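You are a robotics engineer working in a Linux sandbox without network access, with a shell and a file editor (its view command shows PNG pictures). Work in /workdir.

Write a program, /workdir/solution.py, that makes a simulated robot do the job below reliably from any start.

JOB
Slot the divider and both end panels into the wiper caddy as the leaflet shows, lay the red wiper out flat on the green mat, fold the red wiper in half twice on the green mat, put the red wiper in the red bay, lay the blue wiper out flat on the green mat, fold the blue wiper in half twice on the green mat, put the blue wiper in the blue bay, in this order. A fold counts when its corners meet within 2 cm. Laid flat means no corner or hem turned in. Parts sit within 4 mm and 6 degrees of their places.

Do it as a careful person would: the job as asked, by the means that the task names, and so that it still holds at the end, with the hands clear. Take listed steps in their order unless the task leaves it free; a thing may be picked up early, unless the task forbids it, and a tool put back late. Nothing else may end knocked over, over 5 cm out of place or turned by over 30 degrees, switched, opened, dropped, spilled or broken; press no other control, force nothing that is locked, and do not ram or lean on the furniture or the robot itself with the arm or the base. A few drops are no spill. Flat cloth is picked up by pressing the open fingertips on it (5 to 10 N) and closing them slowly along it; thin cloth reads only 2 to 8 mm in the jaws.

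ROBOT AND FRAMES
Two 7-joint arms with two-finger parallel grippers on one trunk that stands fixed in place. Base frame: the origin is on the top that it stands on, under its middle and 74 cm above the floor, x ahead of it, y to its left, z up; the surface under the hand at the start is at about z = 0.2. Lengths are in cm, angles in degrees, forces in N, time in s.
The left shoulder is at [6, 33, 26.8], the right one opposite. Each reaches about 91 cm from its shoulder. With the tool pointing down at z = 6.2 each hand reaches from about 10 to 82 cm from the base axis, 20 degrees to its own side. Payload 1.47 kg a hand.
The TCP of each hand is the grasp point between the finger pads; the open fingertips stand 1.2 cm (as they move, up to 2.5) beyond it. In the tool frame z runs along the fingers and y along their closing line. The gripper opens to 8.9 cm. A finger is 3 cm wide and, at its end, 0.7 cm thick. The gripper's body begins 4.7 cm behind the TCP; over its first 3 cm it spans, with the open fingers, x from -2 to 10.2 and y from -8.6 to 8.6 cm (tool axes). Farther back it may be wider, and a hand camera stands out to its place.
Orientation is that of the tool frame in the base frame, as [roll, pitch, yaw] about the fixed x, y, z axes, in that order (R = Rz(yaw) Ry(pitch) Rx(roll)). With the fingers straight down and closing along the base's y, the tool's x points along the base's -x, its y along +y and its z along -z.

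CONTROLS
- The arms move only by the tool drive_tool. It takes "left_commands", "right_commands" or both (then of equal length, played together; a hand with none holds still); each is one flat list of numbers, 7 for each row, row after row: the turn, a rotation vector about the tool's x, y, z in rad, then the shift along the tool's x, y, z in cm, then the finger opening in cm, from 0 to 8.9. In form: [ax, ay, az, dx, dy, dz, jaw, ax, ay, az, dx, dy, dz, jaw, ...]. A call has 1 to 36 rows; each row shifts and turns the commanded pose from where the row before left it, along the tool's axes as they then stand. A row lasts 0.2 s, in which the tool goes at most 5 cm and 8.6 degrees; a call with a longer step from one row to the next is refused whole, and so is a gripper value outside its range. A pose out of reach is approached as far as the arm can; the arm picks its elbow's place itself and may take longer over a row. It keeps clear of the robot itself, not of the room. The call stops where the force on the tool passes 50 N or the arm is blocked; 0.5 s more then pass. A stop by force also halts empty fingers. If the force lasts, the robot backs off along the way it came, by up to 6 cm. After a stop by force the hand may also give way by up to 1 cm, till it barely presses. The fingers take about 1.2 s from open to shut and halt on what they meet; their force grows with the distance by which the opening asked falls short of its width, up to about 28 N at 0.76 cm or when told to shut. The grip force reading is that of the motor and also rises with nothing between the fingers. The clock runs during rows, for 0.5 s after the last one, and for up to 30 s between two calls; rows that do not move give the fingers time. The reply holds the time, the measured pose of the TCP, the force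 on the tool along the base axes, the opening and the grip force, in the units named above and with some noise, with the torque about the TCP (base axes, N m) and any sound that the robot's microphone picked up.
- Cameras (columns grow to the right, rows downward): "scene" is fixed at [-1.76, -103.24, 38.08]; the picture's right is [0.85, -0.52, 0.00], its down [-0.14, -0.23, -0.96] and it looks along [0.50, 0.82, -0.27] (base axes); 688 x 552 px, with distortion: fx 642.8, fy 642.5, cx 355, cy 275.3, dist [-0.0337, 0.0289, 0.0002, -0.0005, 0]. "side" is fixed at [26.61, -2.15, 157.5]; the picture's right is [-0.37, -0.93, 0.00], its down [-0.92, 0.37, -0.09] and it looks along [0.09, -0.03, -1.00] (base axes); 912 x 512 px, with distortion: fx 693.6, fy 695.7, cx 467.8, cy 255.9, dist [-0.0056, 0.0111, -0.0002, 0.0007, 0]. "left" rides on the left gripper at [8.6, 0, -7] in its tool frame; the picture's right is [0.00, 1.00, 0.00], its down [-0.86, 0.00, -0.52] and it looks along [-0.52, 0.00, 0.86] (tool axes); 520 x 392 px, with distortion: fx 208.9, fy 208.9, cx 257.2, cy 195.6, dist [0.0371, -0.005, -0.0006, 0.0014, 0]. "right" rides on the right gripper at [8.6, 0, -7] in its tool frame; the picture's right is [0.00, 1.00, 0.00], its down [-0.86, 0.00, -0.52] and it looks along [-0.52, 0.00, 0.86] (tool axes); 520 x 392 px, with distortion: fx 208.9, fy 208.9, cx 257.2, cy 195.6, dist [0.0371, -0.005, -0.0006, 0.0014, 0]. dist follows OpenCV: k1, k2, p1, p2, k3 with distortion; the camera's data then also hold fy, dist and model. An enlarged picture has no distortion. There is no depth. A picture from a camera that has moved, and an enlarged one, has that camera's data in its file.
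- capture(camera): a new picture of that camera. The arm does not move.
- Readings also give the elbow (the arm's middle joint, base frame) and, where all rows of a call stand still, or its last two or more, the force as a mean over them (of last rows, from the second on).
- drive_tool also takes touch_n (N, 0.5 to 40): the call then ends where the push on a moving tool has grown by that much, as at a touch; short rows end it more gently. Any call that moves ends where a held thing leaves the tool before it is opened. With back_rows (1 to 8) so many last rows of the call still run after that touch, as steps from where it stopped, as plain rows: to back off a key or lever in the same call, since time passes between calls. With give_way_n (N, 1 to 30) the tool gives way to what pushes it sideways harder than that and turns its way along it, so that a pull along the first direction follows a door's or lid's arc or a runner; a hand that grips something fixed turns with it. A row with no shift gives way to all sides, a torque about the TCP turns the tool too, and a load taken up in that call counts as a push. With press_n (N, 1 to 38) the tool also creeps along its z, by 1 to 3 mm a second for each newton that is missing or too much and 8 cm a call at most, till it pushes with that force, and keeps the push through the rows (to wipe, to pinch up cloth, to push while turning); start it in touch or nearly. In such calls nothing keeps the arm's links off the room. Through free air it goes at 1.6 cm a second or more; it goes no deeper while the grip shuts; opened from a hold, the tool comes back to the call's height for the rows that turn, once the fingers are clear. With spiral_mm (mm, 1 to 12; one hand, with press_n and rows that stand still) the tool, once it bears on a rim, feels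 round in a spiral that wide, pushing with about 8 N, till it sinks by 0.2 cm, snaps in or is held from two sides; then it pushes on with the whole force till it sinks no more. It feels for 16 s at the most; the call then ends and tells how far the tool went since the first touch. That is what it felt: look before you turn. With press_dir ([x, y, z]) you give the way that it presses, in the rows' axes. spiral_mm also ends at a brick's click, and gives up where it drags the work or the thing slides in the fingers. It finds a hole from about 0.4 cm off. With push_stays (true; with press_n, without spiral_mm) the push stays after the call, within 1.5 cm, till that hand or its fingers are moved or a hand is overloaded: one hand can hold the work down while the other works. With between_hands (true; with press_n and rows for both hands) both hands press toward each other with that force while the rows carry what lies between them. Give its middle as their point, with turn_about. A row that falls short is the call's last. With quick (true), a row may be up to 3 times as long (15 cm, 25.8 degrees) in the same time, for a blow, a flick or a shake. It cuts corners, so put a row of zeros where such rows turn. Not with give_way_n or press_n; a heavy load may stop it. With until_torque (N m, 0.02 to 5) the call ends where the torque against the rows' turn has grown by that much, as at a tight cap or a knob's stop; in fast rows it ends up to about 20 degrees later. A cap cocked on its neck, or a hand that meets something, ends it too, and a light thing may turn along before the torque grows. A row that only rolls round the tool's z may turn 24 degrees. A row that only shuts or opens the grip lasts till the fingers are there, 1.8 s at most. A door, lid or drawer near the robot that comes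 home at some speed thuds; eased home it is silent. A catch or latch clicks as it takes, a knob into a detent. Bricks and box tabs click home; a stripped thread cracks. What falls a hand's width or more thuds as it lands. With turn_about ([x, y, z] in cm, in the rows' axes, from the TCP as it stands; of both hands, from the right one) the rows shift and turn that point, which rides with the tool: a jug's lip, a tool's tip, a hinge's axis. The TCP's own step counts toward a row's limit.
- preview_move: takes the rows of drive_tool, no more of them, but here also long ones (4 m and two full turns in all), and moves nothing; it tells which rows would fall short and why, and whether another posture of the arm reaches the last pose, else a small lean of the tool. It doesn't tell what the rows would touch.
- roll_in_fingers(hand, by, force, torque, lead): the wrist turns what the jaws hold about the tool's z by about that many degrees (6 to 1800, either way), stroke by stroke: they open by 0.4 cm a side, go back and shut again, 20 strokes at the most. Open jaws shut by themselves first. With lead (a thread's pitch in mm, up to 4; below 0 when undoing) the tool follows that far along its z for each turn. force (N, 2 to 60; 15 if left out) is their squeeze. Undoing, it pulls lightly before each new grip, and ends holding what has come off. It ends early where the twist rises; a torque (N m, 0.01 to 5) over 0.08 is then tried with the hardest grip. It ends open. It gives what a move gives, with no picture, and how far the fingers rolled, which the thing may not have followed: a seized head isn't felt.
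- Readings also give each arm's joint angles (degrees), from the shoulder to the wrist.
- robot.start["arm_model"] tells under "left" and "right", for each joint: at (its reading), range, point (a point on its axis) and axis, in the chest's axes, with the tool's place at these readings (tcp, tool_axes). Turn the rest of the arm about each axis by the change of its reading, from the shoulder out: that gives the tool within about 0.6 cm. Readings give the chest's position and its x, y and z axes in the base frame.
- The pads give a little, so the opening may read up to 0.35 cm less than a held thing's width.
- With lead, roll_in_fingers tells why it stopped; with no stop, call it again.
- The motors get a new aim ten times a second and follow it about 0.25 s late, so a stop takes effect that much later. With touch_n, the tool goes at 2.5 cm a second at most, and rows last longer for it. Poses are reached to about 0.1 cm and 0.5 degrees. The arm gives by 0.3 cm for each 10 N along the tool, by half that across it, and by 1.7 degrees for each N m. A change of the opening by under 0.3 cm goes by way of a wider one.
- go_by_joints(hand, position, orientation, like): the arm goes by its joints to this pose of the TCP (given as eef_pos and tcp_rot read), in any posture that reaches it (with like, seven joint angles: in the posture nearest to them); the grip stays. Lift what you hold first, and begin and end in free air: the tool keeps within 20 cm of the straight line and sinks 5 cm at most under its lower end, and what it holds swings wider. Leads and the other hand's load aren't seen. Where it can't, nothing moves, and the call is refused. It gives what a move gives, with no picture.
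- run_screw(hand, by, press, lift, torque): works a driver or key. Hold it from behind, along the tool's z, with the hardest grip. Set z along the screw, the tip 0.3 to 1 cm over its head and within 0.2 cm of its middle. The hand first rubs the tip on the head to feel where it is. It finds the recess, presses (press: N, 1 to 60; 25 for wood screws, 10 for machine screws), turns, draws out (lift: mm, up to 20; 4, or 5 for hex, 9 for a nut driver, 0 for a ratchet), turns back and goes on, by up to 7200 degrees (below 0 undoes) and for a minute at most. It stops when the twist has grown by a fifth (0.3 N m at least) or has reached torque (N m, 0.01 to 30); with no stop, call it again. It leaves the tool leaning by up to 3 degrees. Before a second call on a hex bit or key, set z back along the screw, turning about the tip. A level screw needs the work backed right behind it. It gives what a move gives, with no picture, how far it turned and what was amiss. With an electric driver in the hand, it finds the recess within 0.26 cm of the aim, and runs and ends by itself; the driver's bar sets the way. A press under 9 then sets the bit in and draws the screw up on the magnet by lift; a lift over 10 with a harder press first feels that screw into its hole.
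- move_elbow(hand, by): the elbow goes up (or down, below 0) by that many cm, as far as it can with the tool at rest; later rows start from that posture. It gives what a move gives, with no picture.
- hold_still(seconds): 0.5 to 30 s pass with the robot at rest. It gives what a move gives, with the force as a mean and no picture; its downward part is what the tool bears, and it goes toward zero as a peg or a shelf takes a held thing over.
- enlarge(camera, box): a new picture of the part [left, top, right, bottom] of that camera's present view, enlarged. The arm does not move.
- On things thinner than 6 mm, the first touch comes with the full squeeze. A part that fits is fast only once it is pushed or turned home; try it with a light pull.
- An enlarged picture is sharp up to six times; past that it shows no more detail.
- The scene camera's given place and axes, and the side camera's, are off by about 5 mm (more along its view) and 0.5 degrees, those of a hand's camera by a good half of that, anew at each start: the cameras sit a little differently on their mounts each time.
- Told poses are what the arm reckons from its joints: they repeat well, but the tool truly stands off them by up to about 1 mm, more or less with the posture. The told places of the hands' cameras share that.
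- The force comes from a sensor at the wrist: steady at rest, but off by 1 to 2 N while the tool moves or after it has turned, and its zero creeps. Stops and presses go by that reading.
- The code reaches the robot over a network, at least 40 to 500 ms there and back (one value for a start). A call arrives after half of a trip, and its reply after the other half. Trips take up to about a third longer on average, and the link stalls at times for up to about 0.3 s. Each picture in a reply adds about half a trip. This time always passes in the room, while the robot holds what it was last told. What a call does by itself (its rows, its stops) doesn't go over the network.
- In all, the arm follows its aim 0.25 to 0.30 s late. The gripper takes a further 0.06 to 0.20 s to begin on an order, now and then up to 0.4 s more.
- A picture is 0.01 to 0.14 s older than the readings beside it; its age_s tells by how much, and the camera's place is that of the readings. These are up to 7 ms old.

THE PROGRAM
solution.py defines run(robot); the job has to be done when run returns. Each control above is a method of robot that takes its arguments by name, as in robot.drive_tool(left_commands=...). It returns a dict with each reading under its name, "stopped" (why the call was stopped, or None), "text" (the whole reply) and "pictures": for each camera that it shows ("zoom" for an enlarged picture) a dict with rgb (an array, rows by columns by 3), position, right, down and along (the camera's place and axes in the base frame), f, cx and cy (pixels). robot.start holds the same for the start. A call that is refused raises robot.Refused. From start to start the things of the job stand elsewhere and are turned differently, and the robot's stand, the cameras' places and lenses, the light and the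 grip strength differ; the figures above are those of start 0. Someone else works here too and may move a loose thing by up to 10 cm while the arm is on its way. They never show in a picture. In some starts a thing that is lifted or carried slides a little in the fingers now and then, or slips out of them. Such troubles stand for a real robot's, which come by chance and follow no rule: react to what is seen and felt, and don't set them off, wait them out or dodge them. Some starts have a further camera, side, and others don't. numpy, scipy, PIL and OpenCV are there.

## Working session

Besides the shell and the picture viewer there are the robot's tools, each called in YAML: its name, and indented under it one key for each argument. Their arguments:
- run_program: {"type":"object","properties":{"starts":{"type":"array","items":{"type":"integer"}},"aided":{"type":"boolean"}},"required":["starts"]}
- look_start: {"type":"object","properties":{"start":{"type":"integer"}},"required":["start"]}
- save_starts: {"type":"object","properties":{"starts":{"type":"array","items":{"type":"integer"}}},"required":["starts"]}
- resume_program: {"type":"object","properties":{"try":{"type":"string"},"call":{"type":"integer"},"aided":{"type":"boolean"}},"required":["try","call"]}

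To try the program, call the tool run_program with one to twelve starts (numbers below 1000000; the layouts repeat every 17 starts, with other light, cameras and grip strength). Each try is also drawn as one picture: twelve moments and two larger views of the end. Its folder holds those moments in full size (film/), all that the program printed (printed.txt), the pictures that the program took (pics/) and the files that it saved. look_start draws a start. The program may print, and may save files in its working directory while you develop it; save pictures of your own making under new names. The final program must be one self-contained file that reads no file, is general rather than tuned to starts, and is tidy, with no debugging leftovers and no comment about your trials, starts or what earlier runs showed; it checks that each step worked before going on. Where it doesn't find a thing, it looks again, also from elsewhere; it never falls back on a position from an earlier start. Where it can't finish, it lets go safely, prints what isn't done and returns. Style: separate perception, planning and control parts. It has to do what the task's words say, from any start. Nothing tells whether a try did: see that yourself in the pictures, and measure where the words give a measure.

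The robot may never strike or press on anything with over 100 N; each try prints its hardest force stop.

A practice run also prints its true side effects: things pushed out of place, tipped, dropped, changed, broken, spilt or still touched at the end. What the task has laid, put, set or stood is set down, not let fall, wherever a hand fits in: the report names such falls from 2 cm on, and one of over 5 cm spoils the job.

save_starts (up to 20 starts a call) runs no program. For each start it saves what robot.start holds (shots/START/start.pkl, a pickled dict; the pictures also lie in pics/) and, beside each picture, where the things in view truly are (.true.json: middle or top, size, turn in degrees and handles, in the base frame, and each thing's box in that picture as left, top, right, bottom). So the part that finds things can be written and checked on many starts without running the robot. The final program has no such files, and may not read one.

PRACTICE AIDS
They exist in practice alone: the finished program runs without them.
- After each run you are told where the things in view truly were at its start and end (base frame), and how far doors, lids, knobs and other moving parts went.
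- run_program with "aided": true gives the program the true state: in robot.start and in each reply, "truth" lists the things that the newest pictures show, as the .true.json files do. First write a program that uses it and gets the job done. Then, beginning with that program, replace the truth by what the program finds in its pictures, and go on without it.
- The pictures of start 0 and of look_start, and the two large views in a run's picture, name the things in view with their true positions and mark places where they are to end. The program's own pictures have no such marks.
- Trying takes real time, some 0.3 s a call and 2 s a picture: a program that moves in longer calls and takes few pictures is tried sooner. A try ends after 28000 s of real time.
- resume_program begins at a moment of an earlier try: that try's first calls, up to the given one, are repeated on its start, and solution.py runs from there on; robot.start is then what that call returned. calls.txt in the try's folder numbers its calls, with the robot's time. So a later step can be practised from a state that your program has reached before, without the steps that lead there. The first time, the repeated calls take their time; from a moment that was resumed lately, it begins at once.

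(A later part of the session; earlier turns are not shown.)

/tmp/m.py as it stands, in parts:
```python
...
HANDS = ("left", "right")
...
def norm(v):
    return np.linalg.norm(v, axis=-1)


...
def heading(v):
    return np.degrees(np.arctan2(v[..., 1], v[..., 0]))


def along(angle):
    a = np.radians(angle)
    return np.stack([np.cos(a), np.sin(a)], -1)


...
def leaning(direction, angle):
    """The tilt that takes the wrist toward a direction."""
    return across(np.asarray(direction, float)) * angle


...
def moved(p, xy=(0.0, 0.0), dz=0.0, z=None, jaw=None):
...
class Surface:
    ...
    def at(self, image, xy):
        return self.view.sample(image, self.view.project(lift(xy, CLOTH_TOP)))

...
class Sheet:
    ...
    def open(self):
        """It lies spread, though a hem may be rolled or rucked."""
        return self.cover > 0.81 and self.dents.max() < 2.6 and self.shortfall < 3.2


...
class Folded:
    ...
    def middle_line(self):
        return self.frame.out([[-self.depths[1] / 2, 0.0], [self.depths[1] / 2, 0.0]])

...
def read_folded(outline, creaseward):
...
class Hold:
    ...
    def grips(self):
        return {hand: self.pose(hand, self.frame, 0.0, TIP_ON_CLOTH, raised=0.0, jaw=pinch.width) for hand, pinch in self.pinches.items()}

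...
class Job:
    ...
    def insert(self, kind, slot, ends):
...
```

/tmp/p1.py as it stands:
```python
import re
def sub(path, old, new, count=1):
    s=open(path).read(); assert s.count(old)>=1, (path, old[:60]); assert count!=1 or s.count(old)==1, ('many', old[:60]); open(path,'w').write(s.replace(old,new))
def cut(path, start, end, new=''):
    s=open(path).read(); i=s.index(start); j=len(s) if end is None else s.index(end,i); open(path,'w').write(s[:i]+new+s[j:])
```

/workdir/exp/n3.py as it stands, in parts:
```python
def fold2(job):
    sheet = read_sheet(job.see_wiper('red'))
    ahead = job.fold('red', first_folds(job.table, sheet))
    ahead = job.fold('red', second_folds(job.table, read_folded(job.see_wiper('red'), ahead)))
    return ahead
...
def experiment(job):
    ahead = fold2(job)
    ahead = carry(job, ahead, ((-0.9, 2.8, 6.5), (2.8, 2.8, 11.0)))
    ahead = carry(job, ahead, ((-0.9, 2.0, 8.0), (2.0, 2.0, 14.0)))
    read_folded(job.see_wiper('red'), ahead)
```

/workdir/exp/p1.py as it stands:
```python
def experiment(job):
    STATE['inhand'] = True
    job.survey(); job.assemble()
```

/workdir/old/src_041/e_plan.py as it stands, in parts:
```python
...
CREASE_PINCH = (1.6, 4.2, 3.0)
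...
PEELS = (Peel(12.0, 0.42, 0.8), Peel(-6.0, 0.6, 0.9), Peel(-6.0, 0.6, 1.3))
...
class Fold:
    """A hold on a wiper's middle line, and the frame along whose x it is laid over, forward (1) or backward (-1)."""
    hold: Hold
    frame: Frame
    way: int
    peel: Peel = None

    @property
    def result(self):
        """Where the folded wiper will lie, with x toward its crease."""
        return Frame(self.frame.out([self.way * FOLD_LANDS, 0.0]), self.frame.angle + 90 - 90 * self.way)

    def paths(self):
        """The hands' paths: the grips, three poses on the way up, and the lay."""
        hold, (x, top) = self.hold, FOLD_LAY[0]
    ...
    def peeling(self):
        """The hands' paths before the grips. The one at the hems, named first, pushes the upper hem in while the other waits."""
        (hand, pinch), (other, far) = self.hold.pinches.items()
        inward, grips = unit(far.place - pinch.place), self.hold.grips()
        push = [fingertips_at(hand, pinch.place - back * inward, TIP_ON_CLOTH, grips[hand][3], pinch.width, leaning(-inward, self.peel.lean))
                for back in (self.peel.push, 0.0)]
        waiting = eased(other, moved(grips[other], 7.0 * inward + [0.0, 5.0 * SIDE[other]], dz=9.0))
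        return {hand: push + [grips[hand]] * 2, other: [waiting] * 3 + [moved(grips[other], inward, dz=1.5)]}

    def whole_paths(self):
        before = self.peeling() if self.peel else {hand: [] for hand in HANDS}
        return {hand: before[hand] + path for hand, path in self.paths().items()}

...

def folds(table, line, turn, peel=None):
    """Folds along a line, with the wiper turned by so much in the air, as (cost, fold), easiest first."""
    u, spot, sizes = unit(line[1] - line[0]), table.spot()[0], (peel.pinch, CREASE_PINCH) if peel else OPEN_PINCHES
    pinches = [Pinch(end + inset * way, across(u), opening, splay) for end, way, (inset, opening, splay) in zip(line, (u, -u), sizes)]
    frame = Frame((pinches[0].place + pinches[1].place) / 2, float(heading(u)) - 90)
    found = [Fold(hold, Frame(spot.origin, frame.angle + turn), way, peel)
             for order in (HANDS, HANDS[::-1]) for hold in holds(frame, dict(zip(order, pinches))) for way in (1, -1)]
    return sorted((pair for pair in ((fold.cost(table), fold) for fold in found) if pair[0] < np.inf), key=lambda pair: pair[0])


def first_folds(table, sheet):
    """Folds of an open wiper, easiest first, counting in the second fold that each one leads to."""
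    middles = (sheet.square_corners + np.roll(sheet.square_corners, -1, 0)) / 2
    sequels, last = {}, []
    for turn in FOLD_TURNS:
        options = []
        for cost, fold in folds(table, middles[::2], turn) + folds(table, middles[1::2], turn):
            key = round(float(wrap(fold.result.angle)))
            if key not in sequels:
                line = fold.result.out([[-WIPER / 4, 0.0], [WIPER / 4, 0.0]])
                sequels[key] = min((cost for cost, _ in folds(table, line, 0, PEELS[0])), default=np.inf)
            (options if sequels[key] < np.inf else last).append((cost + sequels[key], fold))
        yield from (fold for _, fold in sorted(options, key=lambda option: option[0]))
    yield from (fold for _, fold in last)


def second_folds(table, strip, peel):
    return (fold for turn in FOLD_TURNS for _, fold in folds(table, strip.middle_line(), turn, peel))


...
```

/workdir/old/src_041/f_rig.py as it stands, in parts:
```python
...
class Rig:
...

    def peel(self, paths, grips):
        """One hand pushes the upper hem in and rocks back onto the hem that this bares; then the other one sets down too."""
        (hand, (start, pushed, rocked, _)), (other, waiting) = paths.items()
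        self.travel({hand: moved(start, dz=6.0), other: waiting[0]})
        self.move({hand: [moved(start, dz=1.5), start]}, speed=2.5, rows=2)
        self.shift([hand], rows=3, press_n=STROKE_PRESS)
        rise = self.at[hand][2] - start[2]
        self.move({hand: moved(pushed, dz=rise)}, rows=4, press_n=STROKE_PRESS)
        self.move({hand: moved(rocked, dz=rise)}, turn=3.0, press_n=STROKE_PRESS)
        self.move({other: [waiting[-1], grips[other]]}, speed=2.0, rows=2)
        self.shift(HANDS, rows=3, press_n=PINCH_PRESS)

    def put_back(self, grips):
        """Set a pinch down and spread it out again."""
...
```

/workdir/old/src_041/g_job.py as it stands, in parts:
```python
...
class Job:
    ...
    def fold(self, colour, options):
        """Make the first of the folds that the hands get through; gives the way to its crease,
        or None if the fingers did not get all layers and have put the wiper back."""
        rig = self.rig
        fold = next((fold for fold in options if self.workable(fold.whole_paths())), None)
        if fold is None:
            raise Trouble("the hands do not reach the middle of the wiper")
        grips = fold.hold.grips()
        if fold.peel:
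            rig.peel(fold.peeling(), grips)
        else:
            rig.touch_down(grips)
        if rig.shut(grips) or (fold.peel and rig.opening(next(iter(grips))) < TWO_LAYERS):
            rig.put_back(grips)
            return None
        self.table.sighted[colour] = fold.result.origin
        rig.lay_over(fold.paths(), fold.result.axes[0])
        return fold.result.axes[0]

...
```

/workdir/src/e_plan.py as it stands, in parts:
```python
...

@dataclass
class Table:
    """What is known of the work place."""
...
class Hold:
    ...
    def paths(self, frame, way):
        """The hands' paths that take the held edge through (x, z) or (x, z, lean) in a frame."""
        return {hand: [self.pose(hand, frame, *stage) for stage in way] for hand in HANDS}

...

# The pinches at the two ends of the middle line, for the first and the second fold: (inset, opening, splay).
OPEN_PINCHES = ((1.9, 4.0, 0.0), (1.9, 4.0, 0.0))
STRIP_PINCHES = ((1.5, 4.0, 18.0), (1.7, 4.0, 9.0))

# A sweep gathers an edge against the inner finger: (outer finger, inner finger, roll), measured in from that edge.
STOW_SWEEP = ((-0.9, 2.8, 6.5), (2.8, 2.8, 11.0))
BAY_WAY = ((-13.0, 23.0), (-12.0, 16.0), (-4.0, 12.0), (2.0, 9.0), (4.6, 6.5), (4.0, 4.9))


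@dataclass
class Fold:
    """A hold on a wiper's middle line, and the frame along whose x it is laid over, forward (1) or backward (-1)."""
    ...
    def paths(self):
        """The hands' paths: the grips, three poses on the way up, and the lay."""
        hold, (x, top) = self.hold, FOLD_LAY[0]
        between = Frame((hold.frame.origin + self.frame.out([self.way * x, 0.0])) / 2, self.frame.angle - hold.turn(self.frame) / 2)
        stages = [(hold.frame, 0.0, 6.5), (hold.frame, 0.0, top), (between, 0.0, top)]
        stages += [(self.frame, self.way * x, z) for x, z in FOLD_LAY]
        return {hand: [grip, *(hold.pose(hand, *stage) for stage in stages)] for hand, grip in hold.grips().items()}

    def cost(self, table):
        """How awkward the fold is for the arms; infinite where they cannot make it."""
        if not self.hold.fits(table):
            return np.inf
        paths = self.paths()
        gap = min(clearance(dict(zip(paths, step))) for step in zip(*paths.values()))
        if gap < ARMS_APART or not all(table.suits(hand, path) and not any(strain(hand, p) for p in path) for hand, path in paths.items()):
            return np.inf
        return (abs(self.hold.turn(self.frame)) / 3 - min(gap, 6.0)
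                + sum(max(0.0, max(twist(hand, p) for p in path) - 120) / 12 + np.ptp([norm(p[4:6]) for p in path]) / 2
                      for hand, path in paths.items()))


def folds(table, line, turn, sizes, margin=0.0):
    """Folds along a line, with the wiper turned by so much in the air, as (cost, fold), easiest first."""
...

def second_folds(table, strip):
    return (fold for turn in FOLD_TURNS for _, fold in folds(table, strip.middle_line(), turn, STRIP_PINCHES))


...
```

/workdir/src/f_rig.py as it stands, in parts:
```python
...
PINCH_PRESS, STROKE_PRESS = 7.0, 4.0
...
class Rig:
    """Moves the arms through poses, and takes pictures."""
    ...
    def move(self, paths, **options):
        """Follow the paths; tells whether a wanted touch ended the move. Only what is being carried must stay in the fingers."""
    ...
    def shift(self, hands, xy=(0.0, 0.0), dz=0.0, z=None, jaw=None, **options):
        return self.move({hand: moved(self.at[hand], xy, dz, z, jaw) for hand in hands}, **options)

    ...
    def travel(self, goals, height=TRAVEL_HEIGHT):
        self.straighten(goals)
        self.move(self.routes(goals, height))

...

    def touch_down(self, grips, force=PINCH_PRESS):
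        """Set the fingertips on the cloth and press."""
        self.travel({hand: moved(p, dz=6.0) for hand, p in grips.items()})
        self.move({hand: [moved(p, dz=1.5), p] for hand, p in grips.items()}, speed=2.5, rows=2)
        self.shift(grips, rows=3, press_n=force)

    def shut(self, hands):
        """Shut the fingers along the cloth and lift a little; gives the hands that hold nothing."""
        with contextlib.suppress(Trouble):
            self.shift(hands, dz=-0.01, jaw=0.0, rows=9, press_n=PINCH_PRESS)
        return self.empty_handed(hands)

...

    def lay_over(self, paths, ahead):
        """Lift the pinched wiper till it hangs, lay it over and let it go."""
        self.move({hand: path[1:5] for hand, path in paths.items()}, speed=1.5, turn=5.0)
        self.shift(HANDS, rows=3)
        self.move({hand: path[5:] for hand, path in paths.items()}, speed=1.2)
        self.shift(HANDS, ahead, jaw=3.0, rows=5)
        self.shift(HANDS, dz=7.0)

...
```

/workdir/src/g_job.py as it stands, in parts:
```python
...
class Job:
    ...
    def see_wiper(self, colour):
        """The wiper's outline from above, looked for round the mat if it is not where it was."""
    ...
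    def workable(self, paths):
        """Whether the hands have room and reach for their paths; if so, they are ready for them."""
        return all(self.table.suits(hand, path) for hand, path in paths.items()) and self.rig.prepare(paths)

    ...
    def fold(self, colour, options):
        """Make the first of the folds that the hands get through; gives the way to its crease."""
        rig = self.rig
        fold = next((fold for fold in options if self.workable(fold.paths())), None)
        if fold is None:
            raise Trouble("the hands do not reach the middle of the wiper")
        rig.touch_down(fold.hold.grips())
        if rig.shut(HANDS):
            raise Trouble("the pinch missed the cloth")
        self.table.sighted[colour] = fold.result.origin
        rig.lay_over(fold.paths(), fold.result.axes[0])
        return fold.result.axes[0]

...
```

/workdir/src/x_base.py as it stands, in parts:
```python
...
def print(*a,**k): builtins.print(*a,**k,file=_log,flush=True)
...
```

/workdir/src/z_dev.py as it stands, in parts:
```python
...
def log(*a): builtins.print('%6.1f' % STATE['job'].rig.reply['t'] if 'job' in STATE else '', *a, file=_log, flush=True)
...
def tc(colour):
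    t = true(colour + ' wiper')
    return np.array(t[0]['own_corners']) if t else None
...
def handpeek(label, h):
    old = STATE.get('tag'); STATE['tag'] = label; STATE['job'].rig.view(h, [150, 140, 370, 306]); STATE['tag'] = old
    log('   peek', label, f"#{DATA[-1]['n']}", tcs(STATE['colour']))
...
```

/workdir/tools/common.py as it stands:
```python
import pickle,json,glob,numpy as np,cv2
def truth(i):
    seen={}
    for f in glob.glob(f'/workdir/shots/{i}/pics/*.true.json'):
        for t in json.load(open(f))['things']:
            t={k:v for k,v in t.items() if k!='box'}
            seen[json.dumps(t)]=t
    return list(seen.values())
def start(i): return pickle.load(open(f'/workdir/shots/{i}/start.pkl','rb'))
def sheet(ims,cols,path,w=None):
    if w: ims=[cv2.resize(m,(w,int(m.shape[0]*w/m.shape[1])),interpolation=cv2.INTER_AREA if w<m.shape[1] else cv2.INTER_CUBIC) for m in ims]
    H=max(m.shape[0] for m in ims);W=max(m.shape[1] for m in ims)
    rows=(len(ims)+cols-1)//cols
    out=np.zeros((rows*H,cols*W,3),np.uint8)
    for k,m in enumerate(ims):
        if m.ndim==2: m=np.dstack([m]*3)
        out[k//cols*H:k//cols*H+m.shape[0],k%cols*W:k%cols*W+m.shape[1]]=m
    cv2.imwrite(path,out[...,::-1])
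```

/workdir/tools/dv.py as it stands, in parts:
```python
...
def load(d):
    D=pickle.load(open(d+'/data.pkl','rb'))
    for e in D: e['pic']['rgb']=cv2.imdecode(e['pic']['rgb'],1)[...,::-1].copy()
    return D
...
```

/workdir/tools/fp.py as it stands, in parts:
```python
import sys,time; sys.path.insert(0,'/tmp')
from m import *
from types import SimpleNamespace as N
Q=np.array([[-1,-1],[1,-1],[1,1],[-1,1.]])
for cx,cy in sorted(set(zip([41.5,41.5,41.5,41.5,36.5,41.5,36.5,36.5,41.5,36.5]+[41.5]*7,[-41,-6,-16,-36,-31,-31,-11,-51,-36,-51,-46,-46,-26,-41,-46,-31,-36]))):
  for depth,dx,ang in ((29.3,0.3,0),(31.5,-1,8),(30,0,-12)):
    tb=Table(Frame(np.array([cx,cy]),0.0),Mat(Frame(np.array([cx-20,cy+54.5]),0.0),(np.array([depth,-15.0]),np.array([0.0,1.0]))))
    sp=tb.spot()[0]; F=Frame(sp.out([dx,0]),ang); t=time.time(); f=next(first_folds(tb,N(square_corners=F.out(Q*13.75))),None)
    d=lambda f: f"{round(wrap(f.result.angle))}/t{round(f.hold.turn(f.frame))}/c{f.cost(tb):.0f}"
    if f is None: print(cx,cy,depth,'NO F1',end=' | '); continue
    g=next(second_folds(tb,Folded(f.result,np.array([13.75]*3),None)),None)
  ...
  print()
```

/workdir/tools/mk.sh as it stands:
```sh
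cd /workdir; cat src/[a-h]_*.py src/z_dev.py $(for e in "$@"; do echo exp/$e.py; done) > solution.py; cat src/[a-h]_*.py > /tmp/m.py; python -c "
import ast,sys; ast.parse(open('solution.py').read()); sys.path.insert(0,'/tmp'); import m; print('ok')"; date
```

View /workdir/runs/042_start13/film.png

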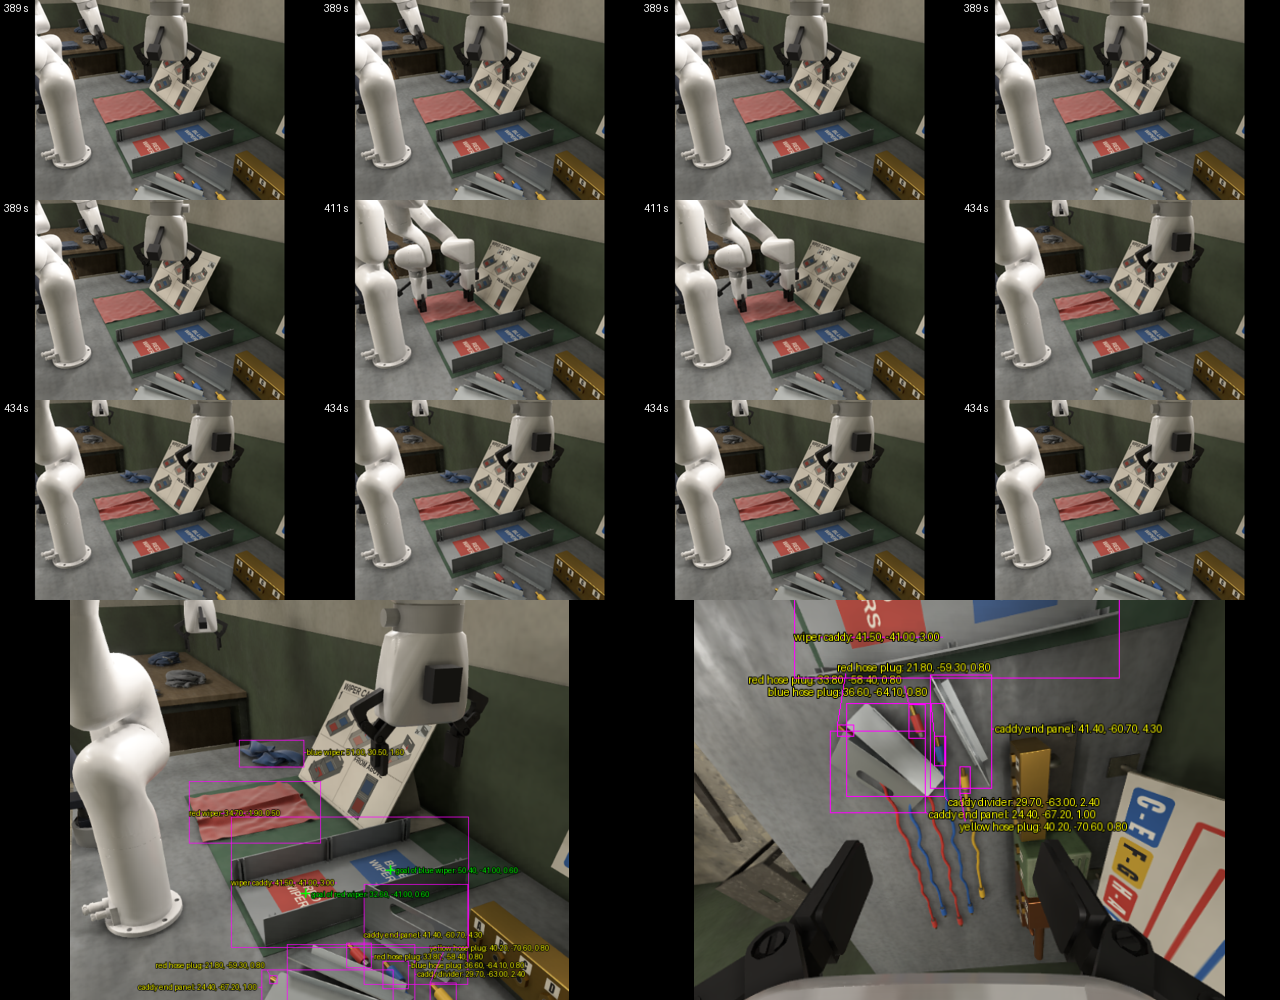

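```bash
cd /workdir; cat > /tmp/q2.py <<'E'
import pickle,numpy as np,glob
np.set_printoptions(precision=1,suppress=True)
C=pickle.load(open('/workdir/runs/041_start2/calls.pkl','rb'))
prev=None
for tag,o,r in C:
    if 1040<r['t']<1215:
        s=''
        for h in ('left','right'):
            mv=prev is not None and np.linalg.norm(np.array(r[h+'_eef_pos'])-prev[h+'_eef_pos'])>0.15
            s+=f" | {'*' if mv else ' '} z{r[h+'_eef_pos'][2]:.0f} y{r[h+'_tcp_rot'][2]:.0f} o{r[h+'_opening']:.1f} {np.array(r[h+'_force'])}"
        if r['t']>1125: print(round(r['t']),*o,s)
    prev=r
off=[]
for d in glob.glob('/workdir/runs/041_*'):
    C=pickle.load(open(d+'/calls.pkl','rb'))
    for a,b,c in zip(C,C[1:],C[2:]):
        if 'press_n' in c[1] and 'press_n' not in b[1] and 'press_n' not in a[1]:
            for h in ('left','right'):
                if b[2][h+'_eef_pos'][2]<3.6 and a[2][h+'_eef_pos'][2]>7: off.append((c[0],a[2][h+'_force'][2]))
for t in sorted({o[0] for o in off},key=str):
    v=np.array([o[1] for o in off if o[0]==t]); print(t,len(v),np.percentile(v,[0,10,25,50,75,90,100]))
E
python /tmp/q2.py
```

```text
1125  | * z3 y-135 o0.3 [-2.5  1.3  4.9] | * z3 y-90 o0.3 [-0.1  0.2  2.2]
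1126 press_n  |   z3 y-135 o0.3 [-1.1  1.4  2.2] |   z3 y-90 o0.3 [-0.9 -0.5  4.8]
1129 press_n  | * z3 y-135 o0.3 [-6.1  0.   6.9] | * z3 y-90 o0.3 [-3.2  1.4  4.9]
1130  | * z9 y-135 o0.3 [-1.2  1.  -0.9] | * z9 y-90 o0.3 [ 0.3 -0.2  0.4]
1135  |   z9 y-135 o0.3 [-1.3  1.3 -0.9] | * z32 y-150 o8.9 [ 0.8 -2.7  0.2]
1138  | * z31 y-90 o8.8 [-0.5 -0.5 -0.7] |   z32 y-150 o8.9 [ 0.8 -2.1 -0.2]
1138  |   z31 y-90 o8.8 [-0.3 -0.2 -0.6] |   z32 y-150 o8.9 [ 0.8 -2.4 -0.4]
1140  | * z34 y-90 o8.8 [-0.7 -0.1  0. ] |   z32 y-150 o8.9 [ 0.8 -2.3 -0.2]
1145  | * z9 y-47 o0.5 [ 0.2 -1.1  0.8] |   z32 y-150 o8.9 [ 0.5 -2.3  0. ]
1147  | * z3 y-47 o0.5 [ 0.  -1.3  2.8] |   z32 y-150 o8.9 [ 0.6 -2.2  0. ]
1148 press_n  |   z3 y-47 o0.5 [-0.8 -1.1  4.5] |   z32 y-150 o8.9 [ 0.5 -2.4 -0.3]
1151 press_n  | * z3 y-47 o6.0 [ 0.  -0.7  1.1] |   z32 y-150 o8.9 [ 0.7 -2.2 -0.2]
1152  | * z9 y-47 o6.0 [ 0.  -1.   0.6] |   z32 y-150 o8.9 [ 0.8 -2.5  0. ]
1155  | * z31 y0 o8.9 [-0.2 -2.1  0.7] |   z32 y-150 o8.9 [ 0.6 -2.4  0. ]
1156  |   z31 y0 o8.9 [-0.2 -1.8  0.3] |   z32 y-150 o8.9 [ 0.6 -2.5 -0.2]
1158  | * z34 y0 o8.9 [ 0.3 -1.6  1.3] | * z34 y-150 o8.9 [ 0.5 -2.4  0. ]
1174  | * z9 y178 o4.0 [-1.9  2.8 -2.2] | * z9 y178 o4.0 [ 1.  -3.5 -0.2]
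1175  | * z3 y178 o4.0 [-1.8  2.9 -2. ] | * z3 y178 o4.0 [ 1.2 -3.5 -0.4]
1177 press_n  | * z3 y178 o4.0 [-14.9   5.9  37.5] | * z3 y178 o4.0 [-0.7 -6.7  6.3]
1179 press_n  | * z3 y178 o1.8 [-1.2  2.2  0.6] | * z3 y178 o1.8 [ 0.5 -3.5  1.2]
1182  |   z3 y178 o0.0 [-1.7  2.6 -2.2] |   z3 y178 o0.2 [ 1.  -4.2  1.7]
1183  | * z4 y178 o0.0 [-2.1  3.1 -2.1] | * z4 y178 o0.2 [ 1.1 -3.6 -0.6]
1184  | * z3 y178 o0.0 [-1.9  2.8 -2. ] | * z3 y178 o0.2 [ 0.3 -3.8  2.4]
1186 press_n  |   z3 y178 o0.0 [-0.8  1.8  0.1] |   z3 y178 o0.2 [ 0.8 -3.7  1.4]
1187 touch_n  |   z3 y178 o0.0 [-1.6  2.8 -0.7] | * z3 y178 o0.2 [0.2 0.3 0.1]
1190  |   z3 y178 o3.5 [-1.3  2.9  1.5] |   z3 y178 o3.5 [-0.2 -0.3  0. ]
1191  | * z15 y178 o3.5 [-1.7  2.9 -1.6] |   z3 y178 o3.5 [ 0.1  0.1 -0.1]
1193  |   z15 y178 o3.5 [-1.8  2.8 -1.9] | * z15 y178 o3.5 [ 0.4 -0.1  0. ]
1199  | * z32 y-107 o8.9 [-0.5  0.3 -0.2] | * z32 y88 o8.9 [-0.8  3.4  0.7]
flatten 184 [-2.1 -0.5 -0.2  0.1  0.4  0.9  3.7]
fold 58 [-3.1 -1.2 -0.8 -0.1  0.2  0.6  1.5]
lay_from_tip 27 [-1.7 -1.  -0.5  0.   0.6  1.1  3.4]
stow 4 [-2.2 -1.6 -0.7 -0.1  0.1  0.1  0.2]
stroke 49 [-1.1 -0.6 -0.2  0.1  0.4  0.6  0.9]
unstow 1 [0.2 0.2 0.2 0.2 0.2 0.2 0.2]
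```

```bash
cd /workdir; cat > /tmp/q3.py <<'E'
import sys; sys.path.insert(0,'/tmp')
from p1 import *
sub('src/f_rig.py','''        """Set the fingertips on the cloth and press."""
        self.travel({hand: moved(p, dz=6.0) for hand, p in grips.items()})
        self.move({hand: [moved(p, dz=1.5), p] for hand, p in grips.items()}, speed=2.5, rows=2)
''','''        """Set the fingertips on the cloth and press. Feeling for the touch also sets the force readings to zero."""
        self.travel({hand: moved(p, dz=6.0) for hand, p in grips.items()})
        self.move({hand: moved(p, dz=2.0) for hand, p in grips.items()}, speed=2.0)
        self.move(grips, speed=0.5, touch_n=force)
''')
E
python /tmp/q3.py; sh tools/mk.sh r13 n3
```

```text
ok
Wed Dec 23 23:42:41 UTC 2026
```

resume_program:
  try: "032_start13"
  call: 206
  aided: true

```text
start 13: the program ran to its end; ended at 512 s after 58 calls; force stops 0; side effects: none; picture: runs/043_start13/film.png
truly, at the start (base frame, cm): caddy end panel middle [15.7, -15.3, 4.3], turned -69.0 degrees; caddy divider middle [30.0, -14.8, 2.7], turned -59.0 degrees; caddy end panel middle [43.6, -18.2, 4.5], turned -58.0 degrees; red wiper middle [23.5, 27.7, 1.9], its own corners [[31.8, 20.2, 0.1], [28.6, 28.7, 0.1], [21.9, 35.6, 0.2], [25.2, 19.2, 0.4]], 21% lying open; green mat top [47.3, -19.0, 0.2], turned 90.0 degrees; red bay top [32.6, -41.0, 0.6], turned 90.0 degrees; blue wiper middle [51.0, 30.5, 1.6], its own corners [[53.9, 23.8, 0.1], [52.4, 30.8, 0.1], [49.4, 43.8, 0.1], [48.9, 27.7, 5.7]], 22% lying open; blue bay top [50.4, -41.0, 0.6], turned 90.0 degrees; wiper caddy middle [41.5, -41.0, 3.0], turned -90.0 degrees; wiper caddy leaflet middle [62.8, -8.8, 13.5], turned -89.0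 degrees; red hose plug middle [32.2, -58.6, 0.8], turned 0.0 degrees
truly, at the end (base frame, cm): caddy end panel middle [41.4, -60.7, 4.3], turned -70.0 degrees; caddy divider middle [29.7, -63.0, 2.4], turned -56.0 degrees; caddy end panel middle [24.4, -67.2, 1.0], turned -49.0 degrees; red wiper middle [35.2, 1.2, 1.6], its own corners [[40.2, -6.8, 1.5], [40.7, -7.3, 1.7], [40.7, 0.7, 0.3], [38.1, 6.2, 0.3]], 29% lying open; green mat top [47.3, -19.0, 0.2], turned 90.0 degrees; red bay top [32.6, -41.0, 0.6], turned 90.0 degrees; blue wiper middle [51.0, 30.5, 1.6], its own corners [[53.9, 23.8, 0.1], [52.4, 30.8, 0.1], [49.4, 43.8, 0.1], [48.9, 27.7, 5.7]], 22% lying open; blue bay top [50.4, -41.0, 0.6], turned 90.0 degrees; blue hose plug middle [36.6, -64.1, 0.8], turned 0.0 degrees; red hose plug middle [33.8, -58.4, 0.8], turned 6.0 degrees; yellow hose plug middle [40.2, -70.6, 0.8], turned 0.0 degrees; red hose plug middle [21.8, -59.3, 0.8], turned -150.0 degrees; wiper caddy middle [41.5, -41.0, 3.0], turned -90.0 degrees
Stopped: the wiper does not lie folded. Not done: experiment.
```

```bash
cd /workdir; grep -E "folded|empty_h|SWEEP|TROUB|Error|lifted|end;" runs/043_start13/log.txt | cut -c1-260; python tools/dv.py 4 380 /workdir/runs/043_start13:4-40
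```

```text
 425.0   empty_handed l ok 0.29; r ok 0.24;
 447.6   folded1 #4 misfit 0.8 depths [13.9, 13.9, 14.0] widths [28.0, 27.8] ang 92.8 true [[-6.6, 13.8, 1.0], [-6.7, -13.3, 0.6], [-6.4, -13.9, 0.3], [-6.5, 13.7, 0.3]] GAPS [0.7, 0.7, 27.0, 27.1, 27.6, 27.8]
 480.9   empty_handed l ok 0.20; r ok 0.20;
 483.0    lifted #5 [0.2, 0.2]
 511.8 end; real 361
4
```

View /workdir/v/a.png

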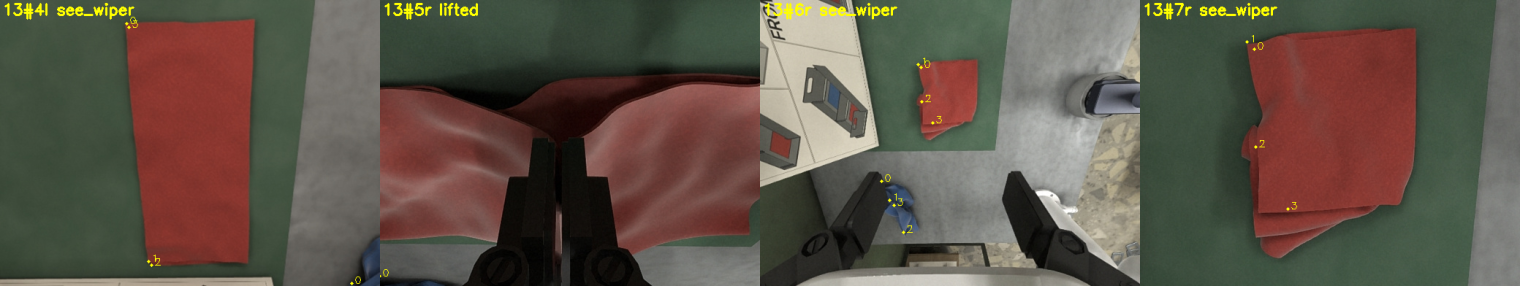

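```bash
cd /workdir; cat > tools/f1b.py <<'E'
import sys,re,glob,ast,pickle,numpy as np
np.set_printoptions(precision=2,suppress=True)
for d in sorted(sum((glob.glob(f'/workdir/runs/{a}*') for a in sys.argv[1:]),[])):
    L=open(d+'/log.txt').read().split('\n'); T=None; pin=None
    C=pickle.load(open(d+'/calls.pkl','rb'))
    for i,l in enumerate(L):
        m=re.search(r'^ +TRUE (\[\[.*?\]\]) open',l)
        if m: T=np.array(ast.literal_eval(m[1])); cam=L[i-1].split()[3]
        m=re.search(r'^ *([\d.]+) +layover 1 ahead (\[.*?\])',l)
        if m:
            t=float(m[1]); ahead=np.array(ast.literal_eval(m[2])); r=[c[2] for c in C if c[2]['t']<=t+.01 and 'press_n' in c[1]][-2]
            P=np.array([r[h+'_eef_pos'][:2] for h in ('left','right')]); M=(T[:,:2]+np.roll(T[:,:2],-1,0))/2
            ends=np.array([M[np.linalg.norm(M-p,axis=1).argmin()] for p in P]); u=ends[1]-ends[0]; u/=np.linalg.norm(u); n=np.array([-u[1],u[0]]); n*=np.sign(n@ahead)
            pin=(-(P-ends[0])@n,cam)
        m=re.search(r'folded1 #(\d+) misfit ([\d.]+) depths (\[.*?\]) widths (\[.*?\]) ang (\S+) true (\[\[.*\]\])',l)
        if m and pin:
            K=np.array(ast.literal_eval(m[6])); up=((T[:,:2]-ends[0])@n)<0
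            print(d.split('/')[-1],pin[1],'shift',pin[0],'expect',round(pin[0].sum(),2),'short',round(K[up,0].mean()-K[~up,0].mean(),2),m[3]); pin=None
E
python tools/f1b.py 041 043 038 039 040 036 037
```

```text
039_start13 l shift [0.02 0.23] expect 0.25 short nan [13.9, 13.8, 13.8]
040_start13 l shift [-0.42 -0.19] expect -0.61 short nan [13.9, 13.8, 14.0]
041_start0 l shift [-0.08  0.49] expect 0.41 short nan [13.8, 13.8, 13.8]
041_start1 l shift [ 0.65 -0.07] expect 0.59 short 0.1 [15.0, 13.7, 13.8]
041_start1 l shift [-0.33  0.4 ] expect 0.06 short 0.6 [13.8, 13.8, 13.6]
041_start12 l shift [-0.15  0.1 ] expect -0.05 short nan [13.1, 13.9, 13.7]
041_start12 l shift [0.08 0.  ] expect 0.09 short nan [13.4, 13.7, 13.8]
041_start3 r shift [0.16 0.48] expect 0.64 short nan [14.0, 13.8, 13.9]
041_start3 r shift [ 0.09 -0.04] expect 0.05 short nan [13.9, 13.8, 13.5]
041_start3 r shift [ 0.23 -0.11] expect 0.12 short nan [13.9, 13.9, 13.9]
041_start4 r shift [-0.23 -0.39] expect -0.62 short nan [13.9, 13.7, 13.8]
041_start4 l shift [ 0.23 -0.11] expect 0.12 short nan [13.7, 13.8, 14.1]
041_start4 r shift [-0.01  0.72] expect 0.71 short nan [12.2, 14.0, 15.1]
041_start5 l shift [ 0.25 -0.03] expect 0.22 short nan [13.8, 13.4, 13.9]
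041_start7 l shift [-0.12 -0.12] expect -0.24 short nan [13.7, 13.6, 13.9]
041_start7 l shift [-0.04 -0.42] expect -0.46 short nan [13.8, 14.0, 13.9]
041_start9 l shift [ 0.26 -0.14] expect 0.12 short nan [13.8, 13.8, 13.8]
041_start9 l shift [0.3 0.1] expect 0.4 short nan [13.8, 13.8, 13.7]
043_start13 l shift [0.06 0.25] expect 0.31 short nan [13.9, 13.9, 14.0]/workdir/tools/f1b.py:18: RuntimeWarning: Mean of empty slice.
  print(d.split('/')[-1],pin[1],'shift',pin[0],'expect',round(pin[0].sum(),2),'short',round(K[up,0].mean()-K[~up,0].mean(),2),m[3]); pin=None
numpy/_core/_methods.py:144: RuntimeWarning: invalid value encountered in scalar divide
  ret = ret.dtype.type(ret / rcount)
```

```bash
cd /workdir; cp old/src_041/e_plan.py src/e_plan.py; cat > /tmp/q4.py <<'E'
import sys; sys.path.insert(0,'/tmp')
from p1 import *
P='src/e_plan.py'
cut(P,'# The pinches at the two ends','BAY_WAY =','''# The pinches at the two ends of the middle line, for the first and the second fold: (inset, opening, splay).
OPEN_PINCHES = ((1.9, 4.0, 0.0), (1.9, 4.0, 0.0))
STRIP_PINCHES = ((1.65, 4.0, 22.0), (1.6, 4.0, 5.0))

# Fingertips take only the layer that they touch. So where two hems lie on each other, they first push the upper one
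# in a little, leaning inward, and then rock back onto the lower one.
PEEL_PUSH, PEEL_LEAN = 1.05, 6.0

# A sweep gathers an edge against the inner finger: (outer finger, inner finger, roll), measured in from that edge.
STOW_SWEEP = ((-0.9, 2.8, 6.5), (2.8, 2.8, 11.0))
''')
cut(P,'@dataclass\nclass Peel:','@dataclass\nclass Fold:','')
sub(P,"    peel: Peel = None\n","    peel: bool\n")
sub(P,"leaning(-inward, self.peel.lean))","leaning(inward, PEEL_LEAN))")
sub(P,"for back in (self.peel.push, 0.0)]","for back in (PEEL_PUSH, 0.0)]")
sub(P,"def folds(table, line, turn, peel=None):","def folds(table, line, turn, peel=False):")
sub(P,"(peel.pinch, CREASE_PINCH) if peel","STRIP_PINCHES if peel")
sub(P,"folds(table, line, 0, PEELS[0])","folds(table, line, 0, peel=True)")
sub(P,"def second_folds(table, strip, peel):","def second_folds(table, strip):")
sub(P,"strip.middle_line(), turn, peel))","strip.middle_line(), turn, peel=True))")
R='src/f_rig.py'
sub(R,'    def lay_over(','''    def peel(self, paths, grips):
        """One hand pushes the upper hem in and rocks back onto the hem that this bares; then the other one sets down too."""
        (hand, (start, pushed, rocked, _)), (other, waiting) = paths.items()
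        self.travel({hand: moved(start, dz=6.0), other: waiting[0]})
        self.press({hand: start}, STROKE_PRESS)
        rise = self.at[hand][2] - start[2]
        self.move({hand: moved(pushed, dz=rise)}, rows=4, press_n=STROKE_PRESS)
        self.move({hand: moved(rocked, dz=rise)}, turn=3.0, press_n=STROKE_PRESS)
        self.move({other: waiting[-1]}, speed=2.0)
        self.move({other: grips[other]}, speed=0.5, touch_n=PINCH_PRESS)
        self.shift(HANDS, rows=3, press_n=PINCH_PRESS)

    def lay_over(''')
cut(R,'    def touch_down(','    def shut(','''    def press(self, grips, force):
        """Lower the fingertips onto the cloth and press. Feeling for the touch also sets the force readings to zero."""
        self.move({hand: moved(p, dz=2.0) for hand, p in grips.items()}, speed=2.0)
        self.move(grips, speed=0.5, touch_n=force)
        self.shift(grips, rows=3, press_n=force)

    def touch_down(self, grips, force=PINCH_PRESS):
        self.travel({hand: moved(p, dz=6.0) for hand, p in grips.items()})
        self.press(grips, force)

''')
sub(P,"[moved(grips[other], inward, dz=1.5)]","[moved(grips[other], dz=2.0)]")
J='src/g_job.py'
sub(J,"self.workable(fold.paths())","self.workable(fold.whole_paths())")
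sub(J,"        rig.touch_down(fold.hold.grips())\n","""        if fold.peel:
            rig.peel(fold.peeling(), fold.hold.grips())
        else:
            rig.touch_down(fold.hold.grips())
""")
sub('exp/n3.py',"    ahead = fold2(job)\n","""    o = job.see_wiper('red'); STATE['stage'] = 1; ahead = along(heading(o.middle - tc('red')[:, :2].mean(0)))
    ahead = job.fold('red', second_folds(job.table, read_folded(o, ahead)))
""")
E
python /tmp/q4.py; sed -i 's/\.paths()/.whole_paths()/g' tools/fp.py;  cat >> exp/n3.py <<'E'
_sh = Rig.shut
def shut(s, hands):
    if STATE['stage'] == 2: handpeek('rocked', min(HANDS, key=lambda h: -norm(s.at[h][4:6])))
    return _sh(s, hands)
Rig.shut = shut
E
sh tools/mk.sh r13 n3; python tools/fp.py | cut -c1-130; grep -n "^ *2[34][0-9] " runs/043_start13/calls.txt | head -0; grep -n "enlarge" runs/043_start13/calls.txt | tail -6 | cut -c1-100
```

```text
ok
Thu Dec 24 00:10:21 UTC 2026
36.5 -51 -90/t0/c-1 0/t0/c0 (7, 6) 0.5s | 36.5 -51 -98/t-16/c5 -8/t0/c0 (7, 7) 1.1s | 36.5 -51 -102/t0/c-2 -12/t0/c0 (7, 6) 0.4s |
36.5 -31 90/t0/c-3 -180/t0/c0 (6, 6) 0.4s | 36.5 -31 98/t0/c-3 -172/t0/c0 (6, 6) 0.5s | 36.5 -31 -86/t16/c3 4/t0/c1 (6, 6) 0.6s | 
36.5 -11 -148/t32/c18 122/t0/c-2 (8, 7) 0.7s | 36.5 -11 -156/t16/c11 114/t0/c-2 (8, 7) 0.6s | 36.5 -11 -160/t32/c17 110/t0/c-3 (8,
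41.5 -46 90/t0/c-2 -180/t0/c-1 (7, 5) 0.4s | 41.5 -46 -82/t0/c-2 -172/t0/c-1 (7, 6) 0.5s | 41.5 -46 -102/t0/c-2 168/t0/c-1 (7, 5) 
41.5 -41 90/t0/c-2 -180/t0/c-1 (6, 5) 0.4s | 41.5 -41 98/t0/c-2 -172/t0/c-1 (6, 6) 0.5s | 41.5 -41 -102/t0/c-2 168/t0/c-1 (6, 5) 0
41.5 -36 -90/t0/c-2 -180/t0/c-1 (6, 5) 0.4s | 41.5 -36 98/t0/c-2 -172/t0/c-1 (6, 6) 0.5s | 41.5 -36 -102/t0/c-2 168/t0/c-1 (6, 5) 
41.5 -31 -90/t0/c-2 -180/t0/c-1 (6, 6) 0.4s | 41.5 -31 98/t0/c-2 -172/t0/c-1 (6, 6) 0.4s | 41.5 -31 -102/t0/c-2 168/t0/c-1 (6, 6) 
41.5 -26 -90/t0/c-2 -180/t0/c-1 (6, 6) 0.3s | 41.5 -26 98/t0/c-1 -172/t0/c-1 (6, 6) 0.4s | 41.5 -26 -102/t0/c-2 168/t0/c-1 (5, 5) 
41.5 -16 90/t0/c3 -180/t0/c-2 (7, 6) 0.4s | 41.5 -16 98/t0/c0 -172/t0/c-2 (7, 6) 0.6s | 41.5 -16 -86/t16/c10 4/t0/c-2 (7, 6) 0.6s 
41.5 -6 -148/t32/c18 122/t0/c-2 (8, 8) 0.6s | 41.5 -6 -156/t16/c8 114/t0/c-2 (8, 8) 0.6s | 41.5 -6 -160/t32/c12 110/t0/c-2 (8, 8) 
192:192 366.7 s enlarge
206:206 389.1 s enlarge
214:214 392.5 s enlarge
236:236 448.1 s enlarge
250:250 483.2 s enlarge
263:263 507.8 s enlarge
```

resume_program:
  try: "036_start13"
  call: 238
  aided: true

```text
start 13: the program ran to its end; ended at 585 s after 85 calls; force stops 1, the hardest at 50 N; side effects: none; picture: runs/044_start13/film.png
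truly, at the start (base frame, cm): caddy end panel middle [15.7, -15.3, 4.3], turned -69.0 degrees; caddy divider middle [30.0, -14.8, 2.7], turned -59.0 degrees; caddy end panel middle [43.6, -18.2, 4.5], turned -58.0 degrees; red wiper middle [23.5, 27.7, 1.9], its own corners [[31.8, 20.2, 0.1], [28.6, 28.7, 0.1], [21.9, 35.6, 0.2], [25.2, 19.2, 0.4]], 21% lying open; green mat top [47.3, -19.0, 0.2], turned 90.0 degrees; red bay top [32.6, -41.0, 0.6], turned 90.0 degrees; blue wiper middle [51.0, 30.5, 1.6], its own corners [[53.9, 23.8, 0.1], [52.4, 30.8, 0.1], [49.4, 43.8, 0.1], [48.9, 27.7, 5.7]], 22% lying open; blue bay top [50.4, -41.0, 0.6], turned 90.0 degrees; wiper caddy middle [41.5, -41.0, 3.0], turned -90.0 degrees; wiper caddy leaflet middle [62.8, -8.8, 13.5], turned -89.0 degrees; red hose plug middle [32.2, -58.6, 0.8], turned 0.0 degrees
truly, at the end (base frame, cm): caddy end panel middle [41.4, -60.7, 4.3], turned -70.0 degrees; caddy divider middle [29.7, -63.0, 2.4], turned -56.0 degrees; caddy end panel middle [24.4, -67.2, 1.0], turned -49.0 degrees; red wiper middle [36.3, -3.8, 2.1], its own corners [[35.8, -2.3, 0.3], [37.0, -3.1, 0.3], [41.3, 1.8, 0.6], [35.7, 0.0, 0.7]], 20% lying open; green mat top [47.3, -19.0, 0.2], turned 90.0 degrees; red bay top [32.6, -41.0, 0.6], turned 90.0 degrees; blue wiper middle [51.0, 30.5, 1.6], its own corners [[53.9, 23.8, 0.1], [52.4, 30.8, 0.1], [49.4, 43.8, 0.1], [48.9, 27.7, 5.7]], 22% lying open; blue bay top [50.4, -41.0, 0.6], turned 90.0 degrees; blue hose plug middle [36.6, -64.1, 0.8], turned 0.0 degrees; red hose plug middle [33.8, -58.4, 0.8], turned 6.0 degrees; yellow hose plug middle [40.2, -70.6, 0.8], turned 0.0 degrees; blue hose plug middle [26.3, -64.5, 0.8], turned -152.0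 degrees; red hose plug middle [21.8, -59.3, 0.8], turned -150.0 degrees; wiper caddy middle [41.5, -41.0, 3.0], turned -90.0 degrees
```

```bash
cd /workdir; grep -E "folded|empty_h|SWEEP|TROUB|Error|lifted|end;" runs/044_start13/log.txt | cut -c1-260; python tools/dv.py 4 380 /workdir/runs/044_start13:3-40
```

```text
 450.6   folded1 #2 misfit 0.8 depths [13.8, 13.9, 13.9] widths [27.9, 28.0] ang -89.8 true [[-6.7, -14.0, 0.5], [-5.8, 13.6, 0.3], [-6.5, 13.4, 0.3], [-6.7, -13.7, 1.3]] GAPS [0.7, 0.9, 27.2, 27.4, 27.5, 27.7]
 495.1   empty_handed l ok 0.43; r ok 0.76;
 497.1    lifted #4 [0.43, 0.72]
 517.6   folded2 #6 misfit 1.4 depths [14.3, 14.1, 14.1] widths [14.8, 13.7] ang -175.9 true [[-6.6, -5.6, 0.3], [-6.9, -6.6, 0.4], [-6.1, -7.1, 0.8], [-5.8, -6.2, 0.3]] GAPS [1.0, 1.0, 1.0, 1.1, 1.2, 1.6]
 535.0   empty_handed r ok 0.96;
 535.0 SWEEP ((-0.9, 2.8, 6.5), (2.8, 2.8, 11.0)) 0.96
 552.4   folded2 #11 misfit 2.4 depths [14.1, 14.8, 14.1] widths [13.8, 13.7] ang -176.6 true [[-6.2, -4.1, 0.3], [-6.9, -4.9, 0.4], [-5.3, -6.9, 0.9], [-3.7, -2.6, 0.3]] GAPS [1.0, 2.6, 3.0, 3.0, 3.9, 4.6]
 564.6   empty_handed r ok 0.84;
 564.6 SWEEP ((-0.9, 2.0, 8.0), (2.0, 2.0, 14.0)) 0.84
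 581.4   folded2 #16 misfit 12.6 depths [10.8, 13.9, 6.4] widths [9.7, 10.3] ang -173.8 true [[0.0, -1.8, 0.3], [-1.1, -0.9, 0.3], [-5.9, -5.3, 0.6], [-0.1, -4.1, 0.7]] GAPS [1.4, 2.3, 3.4, 5.9, 6.5, 6.9]
 585.0 end; real 403
14
```

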